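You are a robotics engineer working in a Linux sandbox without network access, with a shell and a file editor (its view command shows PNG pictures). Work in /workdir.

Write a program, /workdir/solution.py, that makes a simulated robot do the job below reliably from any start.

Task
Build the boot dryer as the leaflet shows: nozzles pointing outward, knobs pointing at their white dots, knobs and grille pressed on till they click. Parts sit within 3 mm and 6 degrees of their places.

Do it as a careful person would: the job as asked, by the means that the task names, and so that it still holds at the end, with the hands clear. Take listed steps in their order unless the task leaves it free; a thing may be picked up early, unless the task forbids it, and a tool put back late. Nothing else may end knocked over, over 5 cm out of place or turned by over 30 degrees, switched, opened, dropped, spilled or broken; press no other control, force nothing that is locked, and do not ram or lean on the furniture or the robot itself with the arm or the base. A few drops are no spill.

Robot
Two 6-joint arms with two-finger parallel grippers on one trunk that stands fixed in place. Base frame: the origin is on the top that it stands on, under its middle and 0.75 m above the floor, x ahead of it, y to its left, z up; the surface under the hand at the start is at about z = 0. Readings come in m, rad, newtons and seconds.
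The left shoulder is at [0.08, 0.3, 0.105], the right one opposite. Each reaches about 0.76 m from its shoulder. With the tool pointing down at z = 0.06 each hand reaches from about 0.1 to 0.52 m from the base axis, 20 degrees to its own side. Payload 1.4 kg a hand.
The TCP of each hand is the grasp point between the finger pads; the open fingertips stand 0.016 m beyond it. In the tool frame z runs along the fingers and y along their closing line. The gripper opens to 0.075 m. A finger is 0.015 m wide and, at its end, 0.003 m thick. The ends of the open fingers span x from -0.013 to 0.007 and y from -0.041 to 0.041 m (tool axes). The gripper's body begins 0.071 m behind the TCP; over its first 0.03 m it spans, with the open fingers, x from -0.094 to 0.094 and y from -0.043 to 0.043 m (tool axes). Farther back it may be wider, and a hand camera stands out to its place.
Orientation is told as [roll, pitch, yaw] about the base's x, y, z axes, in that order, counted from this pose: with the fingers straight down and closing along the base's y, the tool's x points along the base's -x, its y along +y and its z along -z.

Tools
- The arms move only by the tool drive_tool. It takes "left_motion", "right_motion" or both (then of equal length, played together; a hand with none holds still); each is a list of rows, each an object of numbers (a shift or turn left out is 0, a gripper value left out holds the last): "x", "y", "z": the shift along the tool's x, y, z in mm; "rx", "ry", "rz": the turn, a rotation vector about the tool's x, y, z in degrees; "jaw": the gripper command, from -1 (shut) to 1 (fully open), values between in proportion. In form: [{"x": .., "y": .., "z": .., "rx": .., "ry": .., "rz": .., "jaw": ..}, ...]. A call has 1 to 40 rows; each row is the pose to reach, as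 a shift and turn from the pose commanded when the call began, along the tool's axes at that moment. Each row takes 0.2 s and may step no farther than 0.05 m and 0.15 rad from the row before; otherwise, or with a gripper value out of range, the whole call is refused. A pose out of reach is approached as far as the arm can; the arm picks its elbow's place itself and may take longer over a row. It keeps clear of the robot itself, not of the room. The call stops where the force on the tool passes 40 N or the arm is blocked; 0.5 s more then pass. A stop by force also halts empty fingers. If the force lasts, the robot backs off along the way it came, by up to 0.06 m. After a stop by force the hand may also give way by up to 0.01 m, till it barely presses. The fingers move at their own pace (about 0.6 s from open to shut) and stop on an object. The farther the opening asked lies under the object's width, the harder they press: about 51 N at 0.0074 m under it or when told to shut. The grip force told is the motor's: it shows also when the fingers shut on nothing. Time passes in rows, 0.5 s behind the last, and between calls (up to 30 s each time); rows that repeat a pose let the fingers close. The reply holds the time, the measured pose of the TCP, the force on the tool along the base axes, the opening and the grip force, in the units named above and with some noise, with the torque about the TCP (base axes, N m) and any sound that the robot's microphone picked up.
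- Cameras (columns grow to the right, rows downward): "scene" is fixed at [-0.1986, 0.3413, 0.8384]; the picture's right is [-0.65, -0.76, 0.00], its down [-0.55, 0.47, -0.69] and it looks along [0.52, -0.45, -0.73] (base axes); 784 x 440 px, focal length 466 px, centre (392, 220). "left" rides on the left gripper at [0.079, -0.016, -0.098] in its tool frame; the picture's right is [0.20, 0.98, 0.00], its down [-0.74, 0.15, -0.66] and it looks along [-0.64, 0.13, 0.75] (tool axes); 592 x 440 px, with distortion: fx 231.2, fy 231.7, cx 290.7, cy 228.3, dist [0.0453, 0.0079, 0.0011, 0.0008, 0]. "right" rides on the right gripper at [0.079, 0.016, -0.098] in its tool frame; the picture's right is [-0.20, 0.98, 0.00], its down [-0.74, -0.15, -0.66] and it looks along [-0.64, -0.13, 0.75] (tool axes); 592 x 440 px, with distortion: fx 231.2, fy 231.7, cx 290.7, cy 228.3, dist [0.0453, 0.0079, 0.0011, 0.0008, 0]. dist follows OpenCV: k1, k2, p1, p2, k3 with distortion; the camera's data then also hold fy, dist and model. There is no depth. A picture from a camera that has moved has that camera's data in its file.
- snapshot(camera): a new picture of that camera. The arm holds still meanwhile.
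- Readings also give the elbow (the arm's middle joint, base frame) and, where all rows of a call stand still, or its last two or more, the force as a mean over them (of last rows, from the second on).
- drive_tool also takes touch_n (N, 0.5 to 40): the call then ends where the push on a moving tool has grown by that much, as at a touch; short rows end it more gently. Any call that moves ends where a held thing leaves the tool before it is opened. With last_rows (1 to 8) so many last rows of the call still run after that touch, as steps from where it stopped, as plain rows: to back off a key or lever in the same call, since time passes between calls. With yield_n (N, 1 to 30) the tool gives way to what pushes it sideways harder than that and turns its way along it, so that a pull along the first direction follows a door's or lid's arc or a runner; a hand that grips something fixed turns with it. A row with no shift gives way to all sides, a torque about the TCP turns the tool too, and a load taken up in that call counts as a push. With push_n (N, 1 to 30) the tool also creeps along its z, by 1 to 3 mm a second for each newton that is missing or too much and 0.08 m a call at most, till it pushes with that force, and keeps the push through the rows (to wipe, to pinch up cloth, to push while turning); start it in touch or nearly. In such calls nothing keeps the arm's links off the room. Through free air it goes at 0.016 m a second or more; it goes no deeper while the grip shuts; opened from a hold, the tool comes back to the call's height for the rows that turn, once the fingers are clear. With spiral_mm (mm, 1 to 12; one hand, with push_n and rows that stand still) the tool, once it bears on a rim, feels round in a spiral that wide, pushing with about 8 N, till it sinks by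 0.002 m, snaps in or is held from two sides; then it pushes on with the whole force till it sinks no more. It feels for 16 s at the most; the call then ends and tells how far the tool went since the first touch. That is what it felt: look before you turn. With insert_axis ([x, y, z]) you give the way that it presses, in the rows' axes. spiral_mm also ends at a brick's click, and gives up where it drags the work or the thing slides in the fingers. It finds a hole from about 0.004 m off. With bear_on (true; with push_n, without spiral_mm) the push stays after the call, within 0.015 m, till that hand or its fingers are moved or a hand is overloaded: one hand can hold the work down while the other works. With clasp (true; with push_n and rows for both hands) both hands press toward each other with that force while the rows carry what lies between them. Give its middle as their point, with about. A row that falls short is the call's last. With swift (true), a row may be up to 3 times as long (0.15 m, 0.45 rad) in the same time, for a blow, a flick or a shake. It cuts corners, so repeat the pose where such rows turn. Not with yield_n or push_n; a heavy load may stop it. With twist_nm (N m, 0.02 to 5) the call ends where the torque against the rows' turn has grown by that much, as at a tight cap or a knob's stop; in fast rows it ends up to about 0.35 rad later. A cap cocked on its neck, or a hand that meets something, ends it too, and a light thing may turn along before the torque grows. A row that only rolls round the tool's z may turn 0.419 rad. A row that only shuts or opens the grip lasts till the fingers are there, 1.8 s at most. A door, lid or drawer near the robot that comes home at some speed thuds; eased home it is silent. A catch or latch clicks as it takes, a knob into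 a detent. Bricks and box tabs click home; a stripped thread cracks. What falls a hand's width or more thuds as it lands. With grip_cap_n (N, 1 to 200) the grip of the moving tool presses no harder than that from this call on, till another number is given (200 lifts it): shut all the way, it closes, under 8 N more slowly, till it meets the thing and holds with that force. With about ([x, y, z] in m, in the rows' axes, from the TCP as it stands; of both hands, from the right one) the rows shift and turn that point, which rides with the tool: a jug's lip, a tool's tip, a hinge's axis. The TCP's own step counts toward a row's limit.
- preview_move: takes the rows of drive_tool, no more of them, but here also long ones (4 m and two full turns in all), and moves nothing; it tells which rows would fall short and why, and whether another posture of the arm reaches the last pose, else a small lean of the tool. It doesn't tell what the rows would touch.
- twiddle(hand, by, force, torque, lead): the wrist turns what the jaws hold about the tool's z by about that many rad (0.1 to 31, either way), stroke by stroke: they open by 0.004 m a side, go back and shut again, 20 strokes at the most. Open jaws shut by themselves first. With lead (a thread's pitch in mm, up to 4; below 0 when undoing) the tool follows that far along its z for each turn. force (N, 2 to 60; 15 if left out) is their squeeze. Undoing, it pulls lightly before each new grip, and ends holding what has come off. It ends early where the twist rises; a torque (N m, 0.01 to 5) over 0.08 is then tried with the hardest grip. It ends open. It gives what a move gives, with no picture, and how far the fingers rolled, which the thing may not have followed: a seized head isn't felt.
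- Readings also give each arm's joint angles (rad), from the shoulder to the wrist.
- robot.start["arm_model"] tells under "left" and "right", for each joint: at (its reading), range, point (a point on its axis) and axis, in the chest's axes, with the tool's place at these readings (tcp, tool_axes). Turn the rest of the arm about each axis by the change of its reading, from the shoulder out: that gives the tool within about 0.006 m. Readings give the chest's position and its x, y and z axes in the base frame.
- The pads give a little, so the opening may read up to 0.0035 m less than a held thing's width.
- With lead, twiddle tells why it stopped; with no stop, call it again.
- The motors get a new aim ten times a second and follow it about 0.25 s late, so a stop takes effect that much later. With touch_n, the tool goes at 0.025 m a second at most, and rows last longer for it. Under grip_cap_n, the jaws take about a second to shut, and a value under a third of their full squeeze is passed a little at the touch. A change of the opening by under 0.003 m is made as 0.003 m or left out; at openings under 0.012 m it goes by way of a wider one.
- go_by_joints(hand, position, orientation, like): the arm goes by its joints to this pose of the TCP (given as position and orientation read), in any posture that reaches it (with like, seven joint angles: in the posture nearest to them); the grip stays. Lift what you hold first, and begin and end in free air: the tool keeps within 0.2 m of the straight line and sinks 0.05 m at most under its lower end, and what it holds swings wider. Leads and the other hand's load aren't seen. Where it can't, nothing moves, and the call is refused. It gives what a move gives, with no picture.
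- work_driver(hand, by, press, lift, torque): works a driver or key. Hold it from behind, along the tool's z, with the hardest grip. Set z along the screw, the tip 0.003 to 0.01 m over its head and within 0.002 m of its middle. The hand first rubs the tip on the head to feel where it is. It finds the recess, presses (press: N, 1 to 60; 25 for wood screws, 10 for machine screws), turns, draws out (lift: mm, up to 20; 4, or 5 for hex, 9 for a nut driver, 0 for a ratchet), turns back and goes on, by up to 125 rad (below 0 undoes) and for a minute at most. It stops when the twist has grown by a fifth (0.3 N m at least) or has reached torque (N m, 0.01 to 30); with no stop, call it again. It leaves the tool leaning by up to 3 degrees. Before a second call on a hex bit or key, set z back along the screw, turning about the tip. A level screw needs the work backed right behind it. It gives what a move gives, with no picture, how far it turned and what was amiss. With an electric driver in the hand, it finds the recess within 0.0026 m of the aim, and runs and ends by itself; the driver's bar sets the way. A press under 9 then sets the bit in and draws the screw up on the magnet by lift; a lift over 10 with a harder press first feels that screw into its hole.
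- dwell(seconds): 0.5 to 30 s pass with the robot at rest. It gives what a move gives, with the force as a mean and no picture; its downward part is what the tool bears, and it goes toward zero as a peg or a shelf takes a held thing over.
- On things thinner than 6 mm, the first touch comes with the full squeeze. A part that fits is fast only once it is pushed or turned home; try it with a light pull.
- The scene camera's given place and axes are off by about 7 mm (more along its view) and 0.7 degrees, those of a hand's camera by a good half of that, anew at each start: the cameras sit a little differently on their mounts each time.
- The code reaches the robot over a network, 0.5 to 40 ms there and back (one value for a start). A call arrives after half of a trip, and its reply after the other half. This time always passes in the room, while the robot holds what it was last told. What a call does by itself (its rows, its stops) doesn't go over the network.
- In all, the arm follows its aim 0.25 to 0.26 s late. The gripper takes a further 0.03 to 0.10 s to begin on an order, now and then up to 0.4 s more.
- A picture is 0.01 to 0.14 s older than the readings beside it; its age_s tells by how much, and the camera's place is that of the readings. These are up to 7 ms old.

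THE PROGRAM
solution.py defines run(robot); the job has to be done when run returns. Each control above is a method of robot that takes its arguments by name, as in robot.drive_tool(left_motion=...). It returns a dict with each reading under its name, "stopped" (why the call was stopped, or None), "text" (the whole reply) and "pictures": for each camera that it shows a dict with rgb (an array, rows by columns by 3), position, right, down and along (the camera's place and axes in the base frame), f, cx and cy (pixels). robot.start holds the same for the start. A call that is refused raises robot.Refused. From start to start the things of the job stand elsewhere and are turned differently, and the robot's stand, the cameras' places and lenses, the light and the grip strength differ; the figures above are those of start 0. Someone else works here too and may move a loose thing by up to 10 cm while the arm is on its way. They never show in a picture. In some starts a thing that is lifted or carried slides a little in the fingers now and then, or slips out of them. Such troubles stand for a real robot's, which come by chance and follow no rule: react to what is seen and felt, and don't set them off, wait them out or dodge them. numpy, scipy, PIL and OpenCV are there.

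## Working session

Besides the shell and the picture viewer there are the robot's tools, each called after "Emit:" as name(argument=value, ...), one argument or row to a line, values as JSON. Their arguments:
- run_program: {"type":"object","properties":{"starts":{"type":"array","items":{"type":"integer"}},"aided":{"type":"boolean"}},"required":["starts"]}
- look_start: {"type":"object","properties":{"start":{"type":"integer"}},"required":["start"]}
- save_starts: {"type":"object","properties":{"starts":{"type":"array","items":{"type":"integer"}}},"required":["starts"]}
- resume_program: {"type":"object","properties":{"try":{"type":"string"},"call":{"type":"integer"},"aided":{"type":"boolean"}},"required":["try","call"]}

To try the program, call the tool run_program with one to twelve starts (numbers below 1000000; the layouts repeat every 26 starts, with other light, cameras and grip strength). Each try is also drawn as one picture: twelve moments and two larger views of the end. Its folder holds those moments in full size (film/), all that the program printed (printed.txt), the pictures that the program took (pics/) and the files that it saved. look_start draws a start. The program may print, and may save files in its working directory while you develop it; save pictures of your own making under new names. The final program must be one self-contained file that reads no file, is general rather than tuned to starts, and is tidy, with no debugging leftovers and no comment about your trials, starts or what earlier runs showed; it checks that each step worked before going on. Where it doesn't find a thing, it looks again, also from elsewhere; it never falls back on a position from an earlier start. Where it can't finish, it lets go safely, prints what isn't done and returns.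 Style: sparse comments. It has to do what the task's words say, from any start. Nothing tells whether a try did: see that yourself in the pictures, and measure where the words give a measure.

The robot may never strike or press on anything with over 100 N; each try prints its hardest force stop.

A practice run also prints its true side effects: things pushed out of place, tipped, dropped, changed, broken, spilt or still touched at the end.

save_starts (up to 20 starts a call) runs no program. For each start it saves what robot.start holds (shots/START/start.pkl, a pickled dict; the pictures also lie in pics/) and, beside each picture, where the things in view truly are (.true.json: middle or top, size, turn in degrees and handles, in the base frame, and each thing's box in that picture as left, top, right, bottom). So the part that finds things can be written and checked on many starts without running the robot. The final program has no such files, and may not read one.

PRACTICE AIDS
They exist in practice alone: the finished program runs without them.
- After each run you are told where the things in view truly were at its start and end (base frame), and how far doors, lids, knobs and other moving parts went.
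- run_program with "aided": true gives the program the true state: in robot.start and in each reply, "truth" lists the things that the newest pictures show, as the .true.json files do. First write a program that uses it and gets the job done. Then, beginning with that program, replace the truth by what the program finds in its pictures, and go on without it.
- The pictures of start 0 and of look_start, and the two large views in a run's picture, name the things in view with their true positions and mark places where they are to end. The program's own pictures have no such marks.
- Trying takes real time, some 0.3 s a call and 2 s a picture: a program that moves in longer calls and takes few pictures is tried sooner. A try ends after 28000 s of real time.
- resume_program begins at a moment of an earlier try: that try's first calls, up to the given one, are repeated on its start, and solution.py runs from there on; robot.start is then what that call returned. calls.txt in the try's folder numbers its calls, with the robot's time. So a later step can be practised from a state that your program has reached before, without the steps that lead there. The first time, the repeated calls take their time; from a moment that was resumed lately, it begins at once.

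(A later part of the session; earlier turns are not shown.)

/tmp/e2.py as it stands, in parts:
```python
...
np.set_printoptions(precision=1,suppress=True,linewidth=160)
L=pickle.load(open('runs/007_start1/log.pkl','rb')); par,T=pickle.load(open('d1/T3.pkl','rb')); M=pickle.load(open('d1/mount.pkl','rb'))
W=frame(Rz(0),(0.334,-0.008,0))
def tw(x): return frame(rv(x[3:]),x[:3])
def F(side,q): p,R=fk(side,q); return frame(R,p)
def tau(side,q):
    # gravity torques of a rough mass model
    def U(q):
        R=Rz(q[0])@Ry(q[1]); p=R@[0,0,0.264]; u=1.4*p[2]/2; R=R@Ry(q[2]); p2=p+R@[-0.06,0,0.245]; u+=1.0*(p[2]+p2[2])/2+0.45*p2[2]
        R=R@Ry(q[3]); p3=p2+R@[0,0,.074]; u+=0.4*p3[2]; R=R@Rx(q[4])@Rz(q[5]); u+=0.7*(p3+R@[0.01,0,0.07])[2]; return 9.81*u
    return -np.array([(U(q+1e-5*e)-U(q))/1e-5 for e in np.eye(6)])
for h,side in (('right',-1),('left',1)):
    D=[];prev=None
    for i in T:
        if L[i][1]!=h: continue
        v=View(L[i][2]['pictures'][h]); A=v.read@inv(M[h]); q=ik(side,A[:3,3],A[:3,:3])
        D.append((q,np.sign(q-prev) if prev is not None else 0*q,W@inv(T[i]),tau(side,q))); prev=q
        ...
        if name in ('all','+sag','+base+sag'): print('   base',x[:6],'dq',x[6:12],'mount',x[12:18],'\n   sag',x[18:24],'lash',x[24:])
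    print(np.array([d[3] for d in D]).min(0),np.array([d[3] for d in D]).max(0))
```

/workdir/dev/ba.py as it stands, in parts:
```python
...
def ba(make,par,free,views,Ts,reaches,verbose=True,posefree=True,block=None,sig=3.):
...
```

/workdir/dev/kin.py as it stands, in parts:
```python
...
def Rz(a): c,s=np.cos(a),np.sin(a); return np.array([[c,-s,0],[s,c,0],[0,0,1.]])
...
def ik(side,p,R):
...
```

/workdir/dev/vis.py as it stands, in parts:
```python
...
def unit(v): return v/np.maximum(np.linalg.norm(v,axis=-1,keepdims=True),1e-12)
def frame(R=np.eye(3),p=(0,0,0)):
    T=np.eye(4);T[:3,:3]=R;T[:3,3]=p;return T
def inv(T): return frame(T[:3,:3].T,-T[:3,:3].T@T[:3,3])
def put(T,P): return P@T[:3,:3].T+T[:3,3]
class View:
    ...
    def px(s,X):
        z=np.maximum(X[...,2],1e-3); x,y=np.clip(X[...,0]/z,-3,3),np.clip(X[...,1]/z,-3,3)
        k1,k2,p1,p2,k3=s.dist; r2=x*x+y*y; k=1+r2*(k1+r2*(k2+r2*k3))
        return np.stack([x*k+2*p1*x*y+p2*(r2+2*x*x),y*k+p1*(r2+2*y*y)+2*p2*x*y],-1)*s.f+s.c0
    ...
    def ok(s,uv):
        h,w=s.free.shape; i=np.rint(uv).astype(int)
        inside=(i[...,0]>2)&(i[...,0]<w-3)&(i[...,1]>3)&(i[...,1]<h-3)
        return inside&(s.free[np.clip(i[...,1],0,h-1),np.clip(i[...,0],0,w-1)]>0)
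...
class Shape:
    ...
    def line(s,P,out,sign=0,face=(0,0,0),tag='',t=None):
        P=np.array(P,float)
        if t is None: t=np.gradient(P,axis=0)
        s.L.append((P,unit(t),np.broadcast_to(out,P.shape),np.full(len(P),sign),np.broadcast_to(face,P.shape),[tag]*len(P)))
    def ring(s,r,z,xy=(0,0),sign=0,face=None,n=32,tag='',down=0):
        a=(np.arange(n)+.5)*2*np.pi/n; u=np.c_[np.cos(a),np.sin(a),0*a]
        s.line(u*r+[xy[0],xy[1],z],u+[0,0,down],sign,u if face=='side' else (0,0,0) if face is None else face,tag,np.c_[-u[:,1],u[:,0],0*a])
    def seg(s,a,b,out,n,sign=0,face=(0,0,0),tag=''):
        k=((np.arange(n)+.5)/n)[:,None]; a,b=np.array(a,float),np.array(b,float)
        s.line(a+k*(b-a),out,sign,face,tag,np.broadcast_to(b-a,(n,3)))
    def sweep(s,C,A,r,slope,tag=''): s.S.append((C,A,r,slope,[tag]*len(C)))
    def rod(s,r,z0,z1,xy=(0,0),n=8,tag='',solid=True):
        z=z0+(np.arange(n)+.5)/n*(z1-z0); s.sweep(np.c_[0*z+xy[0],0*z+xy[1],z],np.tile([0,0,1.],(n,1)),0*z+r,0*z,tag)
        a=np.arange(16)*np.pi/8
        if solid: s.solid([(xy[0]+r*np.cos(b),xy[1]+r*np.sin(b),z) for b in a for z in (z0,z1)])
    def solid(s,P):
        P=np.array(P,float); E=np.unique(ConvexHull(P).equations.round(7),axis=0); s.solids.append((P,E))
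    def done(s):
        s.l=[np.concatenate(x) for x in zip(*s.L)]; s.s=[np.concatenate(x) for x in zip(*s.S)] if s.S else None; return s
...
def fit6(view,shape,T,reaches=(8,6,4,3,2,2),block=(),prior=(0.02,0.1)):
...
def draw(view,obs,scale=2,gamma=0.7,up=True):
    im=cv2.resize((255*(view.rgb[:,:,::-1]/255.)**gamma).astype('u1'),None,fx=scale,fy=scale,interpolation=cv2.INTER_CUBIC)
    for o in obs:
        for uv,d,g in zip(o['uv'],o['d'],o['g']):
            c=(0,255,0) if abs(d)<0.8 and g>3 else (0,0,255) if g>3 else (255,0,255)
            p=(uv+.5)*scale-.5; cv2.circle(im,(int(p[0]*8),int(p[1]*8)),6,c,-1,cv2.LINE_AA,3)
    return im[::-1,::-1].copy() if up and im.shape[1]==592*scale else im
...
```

View /workdir/v/a.png

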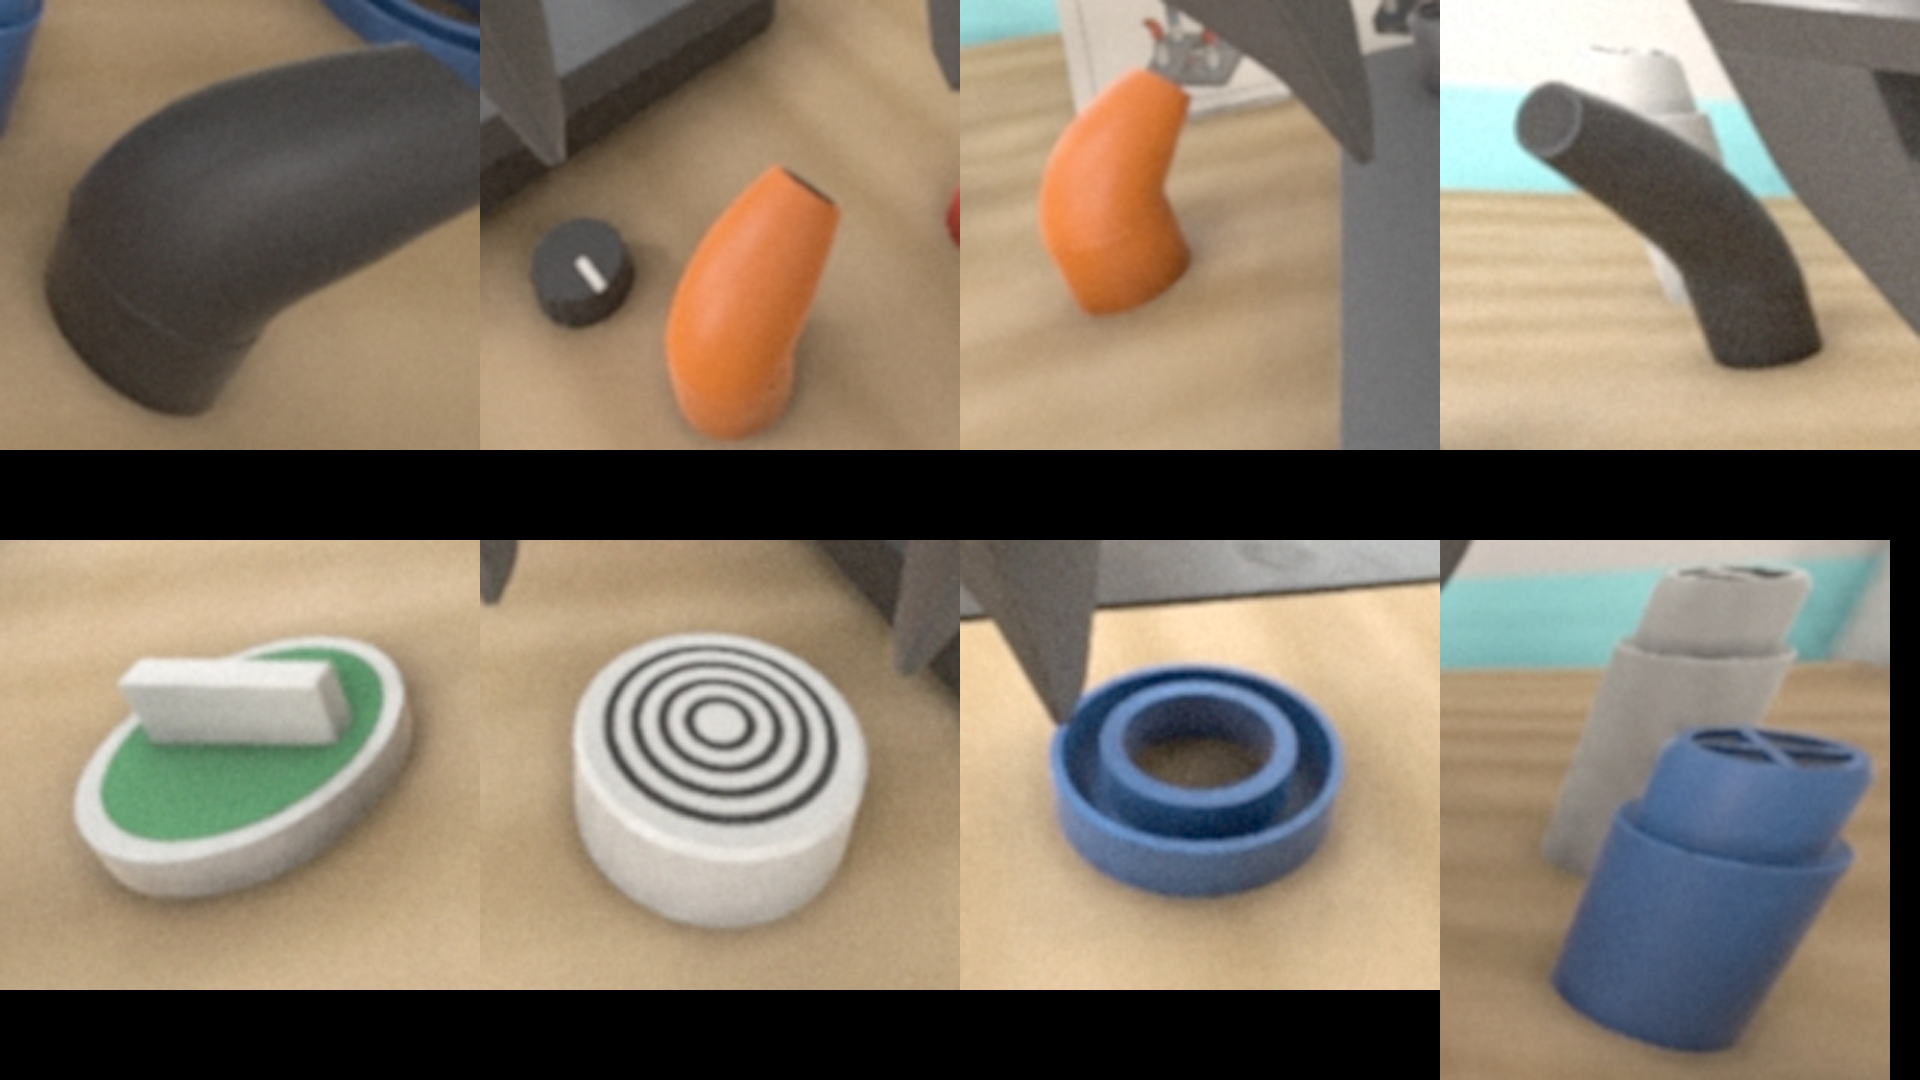

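```bash
cd /workdir; cat >> dev/shapes.py <<'E'
def G(p): return type('g',(),{k:v/1000 for k,v in p.items()})
UP=(0,0,1)
def cross_top(s,z,r):
    s.ring(r,z,(0,0),1,UP,24,'sdark')
def can(s,r,z0,z1,n=10,tag='',m=40,rt=None,foot=True):
    s.rod(r,z0,z1,n=n,tag=tag+'side')
    s.ring(rt or r,z1,face='far',n=m,tag=tag+'topfar'); 
    if foot: s.ring(r,z0,face='side',n=m,tag=tag+'foot',down=-1)
TUBE=dict(r=19,h=77,H=95,sr=15.3,dark=11.7,rt=14.3,zt=95,rs=18.7)
EXT=dict(TUBE,h=54,H=72,zt=72)
def tube_shape(p):
    g=G(p); s=Shape(); can(s,g.r,0,g.h,16,'',40,g.rs); s.rod(g.sr,g.h,g.H-.0015,n=5,tag='spig'); s.ring(g.rt,g.zt,face='far',n=32,tag='spigtop'); cross_top(s,g.H,g.dark)
    s.ring(g.rs,g.h,face='side',n=40,tag='shoulder')
    return s.done()
CUP=dict(r=30,h=14,ri=27.5,r2=20,r3=16,h2=14,rt=30)
def cup_shape(p):
    g=G(p); s=Shape(); can(s,g.r,0,g.h,4,'',56,g.rt); s.ring(g.ri,g.h,sign=1,face=UP,n=48,tag='ri'); s.ring(g.r2,g.h2,sign=-1,face=UP,n=40,tag='r2'); s.ring(g.r3,g.h2,sign=1,face=UP,n=40,tag='r3'); return s.done()
GRILLE=dict(r=30,h=22,rt=29.5,a=24.5,b=22.5,c=18.5,d=16.5,e=12.5,f=10.5)
def grille_shape(p):
    g=G(p); s=Shape(); can(s,g.r,0,g.h,6,'',56,g.rt)
    for r,sg,t in ((g.a,1,'a'),(g.b,-1,'b'),(g.c,1,'c'),(g.d,-1,'d'),(g.e,1,'e'),(g.f,-1,'f')): s.ring(r,g.h,sign=sg,face=UP,n=24,tag=t)
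    return s.done()
def box(s,hx,hy,z0,z1,tag,foot=True,n=8):
    for k in (1,-1):
        for z,d in ((z1,1),(z0,-1))[:1+foot]:
            s.seg((-hx*.85,k*hy,z),(hx*.85,k*hy,z),(0,k,d),n,0,(0,k*(d<0),0),tag+'x%d'%d); s.seg((k*hx,-hy*.7,z),(k*hx,hy*.7,z),(k,0,d),3,0,(k*(d<0),0,0),tag+'y%d'%d)
        for j in (1,-1): s.seg((k*hx,j*hy,z0+.002),(k*hx,j*hy,z1-.002),(k,j,0),int((z1-z0)/.004),0,(0,0,0),tag+'z')
    s.solid([(x,y,z) for x in (hx,-hx) for y in (hy,-hy) for z in (z0,z1)])
FILTER=dict(r=24,h=10,rt=23.5,green=20,hx=17,hy=3,H=28)
def filter_shape(p):
    g=G(p); s=Shape(); can(s,g.r,0,g.h,3,'',48,g.rt); s.ring(g.green,g.h,sign=1,face=UP,n=40,tag='green'); box(s,g.hx,g.hy,g.h,g.H,'fin'); return s.done()
CEDAR=dict(hx=20,hy=7,H=45)
def cedar_shape(p):
    g=G(p); s=Shape(); box(s,g.hx,g.hy,0,g.H,'',n=12); return s.done()
KNOB=dict(r=15,h=18,rt=14.5,a=1,b=13,w=1.3)
def knob_shape(p):
    g=G(p); s=Shape(); can(s,g.r,0,g.h,6,'',32,g.rt)
    for k in (1,-1): s.seg((g.a+.001,k*g.w,g.h),(g.b-.001,k*g.w,g.h),(0,k,0),6,-1,UP,'ptr')
    s.seg((g.a,-.0005,g.h),(g.a,.0005,g.h),(-1,0,0),1,-1,UP,'a'); s.seg((g.b,-.0005,g.h),(g.b,.0005,g.h),(1,0,0),1,-1,UP,'b')
    return s.done()
SHOE=dict(r=19,z0=24,x1=0,z1=50,x2=33,z2=72,rm=16,r2=10,rq=0)
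BOOT=dict(r=19,z0=24,x1=0,z1=60,x2=40,z2=87,rm=16,r2=10,rq=0)
def nozzle_shape(p):
    g=G(p); s=Shape(); s.rod(g.r,0,g.z0,n=6,tag='side'); s.ring(g.r,0,face='side',n=40,tag='foot',down=-1)
    def at(t):
        t=t[:,None]; a,b,c=np.array([[0,0,g.z0],[g.x1,0,g.z1],[g.x2,0,g.z2]])
        C=(1-t)**2*a+2*t*(1-t)*b+t*t*c; D=2*(1-t)*(b-a)+2*t*(c-b); t=t[:,0]
        pol=np.polyfit([0,.5,1],[g.r,g.rm,g.r2],2); return C,unit(D),np.polyval(pol,t),np.polyval(np.polyder(pol),t)/np.linalg.norm(D,axis=1)
    C,A,r,sl=at((np.arange(18)+.5)/18)
    for k in range(3): s.sweep(C[k*6:k*6+6],A[k*6:k*6+6],r[k*6:k*6+6],sl[k*6:k*6+6],'bend%d'%k)
    C,A,r,sl=at(np.linspace(0,1,5)); a=(np.arange(16)+.5)*np.pi/8; Y=np.array([0,1.,0])
    U=[np.outer(np.cos(a),np.cross(Y,x))+np.outer(np.sin(a),Y) for x in A]; rings=[c+k*u for c,k,u in zip(C,r,U)]
    for i in range(4): s.solid(np.r_[rings[i],rings[i+1]])
    s.line(rings[-1],U[-1]+A[-1],0,(0,0,0),'tip',np.cross(A[-1],U[-1]))
    return s.done()
E
python3 - <<'E'
s=open('/workdir/dev/vis.py').read()
s=s.replace("u if face=='side' else (0,0,0)","u if face=='side' else -u if face=='far' else (0,0,0)")
open('/workdir/dev/vis.py','w').write(s)
s=open('/tmp/e2.py').read()
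s=s.replace("    print(np.array([d[3]","""    x=x/1000
    for i in range(len(L)):
        if L[i][1]!=h: continue
        v=View(L[i][2]['pictures'][h]); A=v.read@inv(M[h]); q=ik(side,A[:3,3],A[:3,:3]); S=frame(p=(0.06,0.3*side,0))
        CAM[i]=W@inv(T[i]) if i in T else S@tw(x[:6])@inv(S)@F(side,q+x[6:12]+x[18:24]*tau(side,q))@tw(x[12:18])@M[h]
    pickle.dump(CAM,open('d1/cam.pkl','wb'))
    print(np.array([d[3]""").replace("for h,side in (('right',-1),('left',1)):\n    D","CAM={}\nfor h,side in (('right',-1),('left',1)):\n    D")
open('/tmp/e2.py','w').write(s)
E
python3 /tmp/e2.py >/dev/null; cat > /tmp/s1.py <<'E'
import sys; sys.path.insert(0,'dev')
from ba import *
import pickle,time
np.set_printoptions(precision=1,suppress=True,linewidth=160)
L=pickle.load(open('runs/007_start1/log.pkl','rb')); CAM=pickle.load(open('d1/cam.pkl','rb')); masks=pickle.load(open('d1/masks.pkl','rb'))
def P(x,y,yaw=0,off=0): R=Rz(np.radians(yaw)); return frame(R,np.array([x,y,0])-R@[off,0,0])
things={'tube':(tube_shape,TUBE,[P(.205,.376),P(.458,-.37),P(.53,.368)],'h sr dark rt rs H'),'ext':(tube_shape,EXT,[P(.362,.404),P(.38,-.344)],'h sr dark rt rs H'),
'cup':(cup_shape,CUP,[P(.163,.492),P(.404,-.522),P(.52,-.288)],'ri r2 r3 h2 rt h'),'grille':(grille_shape,GRILLE,[P(.244,.196)],'r rt a b c d e f'),
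'filter':(filter_shape,FILTER,[P(.262,.3,-107)],'h rt green hx hy H r'),'cedar':(cedar_shape,CEDAR,[P(.075,-.157,-24)],'hx hy'),'knob':(knob_shape,KNOB,[P(.305,-.189,-90)],'r rt a b w'),
'shoe':(nozzle_shape,SHOE,[P(.333,-.247,6,.0105),P(.401,.206,-50,.0105)],'z0 x1 z1 x2 z2 rm r2'),'boot':(nozzle_shape,BOOT,[P(.314,-.377,-93,.014),P(.444,.342,144,.014)],'z0 x1 z1 x2 z2 rm r2')}
V={}
for i in CAM:
    if L[i][0]!='jaw': V[i]=View(L[i][2]['pictures'][L[i][1]]); V[i].free=masks[L[i][1]]
ims=[]; OUT={}
for name,(make,par,poses,free) in things.items():
    sh=make(par); views=[];Ts=[]
    for W in poses:
        for i,v in V.items():
            T=inv(CAM[i])@W
            if np.linalg.norm(T[:3,3])>0.29 or not v.ok(v.px(put(T,np.array([[0,0,0],[0,0,.02],[0,0,sh.solids[-1][0][:,2].max()]])))).all(): continue
            T,o=fit6(v,sh,T,(5,4,3),prior=(0.001,0.003)); views.append(v);Ts.append(T)
    import ba as B
    par,Ts,obs=ba(make,par,free.split(),views,Ts,(5,4,4,3,3,2,2),False,posefree=False)
    for rep in range(4):
        sh=make(par); Ts=[fit6(v,sh,T,(3,2),prior=(0.001,0.002))[0] for v,T in zip(views,Ts)]
        if rep==3: print(name,len(views))
        par,Ts,obs=ba(make,par,free.split(),views,Ts,(3,2),rep==3,posefree=False)
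    OUT[name]=par
    for j in np.argsort([np.linalg.norm(T[:3,3]) for T in Ts])[:2]:
        im=draw(views[j],[obs[j]],3,up=False); c=(obs[j]['uv'].mean(0)*3).astype(int); im=np.pad(im,((150,150),(150,150),(0,0)))[c[1]:c[1]+300,c[0]:c[0]+300][::-1,::-1]; ims.append(im)
pickle.dump(OUT,open('d1/shapes.pkl','wb'))
cv2.imwrite('v/a.png',np.vstack([np.hstack(ims[i:i+6]) for i in (0,6,12)]))
E
python3 /tmp/s1.py 2>&1 | grep -v '^   '
```

```text
tube 11
{'h': 75.84, 'sr': 15.49, 'dark': 11.23, 'rt': 14.31, 'rs': 18.25, 'H': 95.2}
ext 10
{'h': 52.98, 'sr': 15.52, 'dark': 11.55, 'rt': 14.09, 'rs': 18.5, 'H': 72.4}
cup 8
{'ri': 27.69, 'r2': 20.27, 'r3': 15.77, 'h2': 14.11, 'rt': 30.18, 'h': 13.15}
grille 13
{'r': 29.77, 'rt': 29.17, 'a': 24.22, 'b': 21.69, 'c': 18.66, 'd': 16.16, 'e': 13.13, 'f': 10.63}
filter 12
{'h': 12.89, 'rt': 23.89, 'green': 20.65, 'hx': 15.71, 'hy': 2.96, 'H': 28.04, 'r': 23.34}
cedar 3
{'hx': 19.95, 'hy': 7.07}
knob 18
{'r': 16.99, 'rt': 14.89, 'a': 1.55, 'b': 15.36, 'w': 1.8}
shoe 23
{'z0': 29.92, 'x1': 7.65, 'z1': 56.48, 'x2': 33.37, 'z2': 68.58, 'rm': 17.54, 'r2': 12.15}
boot 10
{'z0': 23.52, 'x1': -0.25, 'z1': 59.6, 'x2': 39.23, 'z2': 87.54, 'rm': 16.76, 'r2': 10.52}
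```

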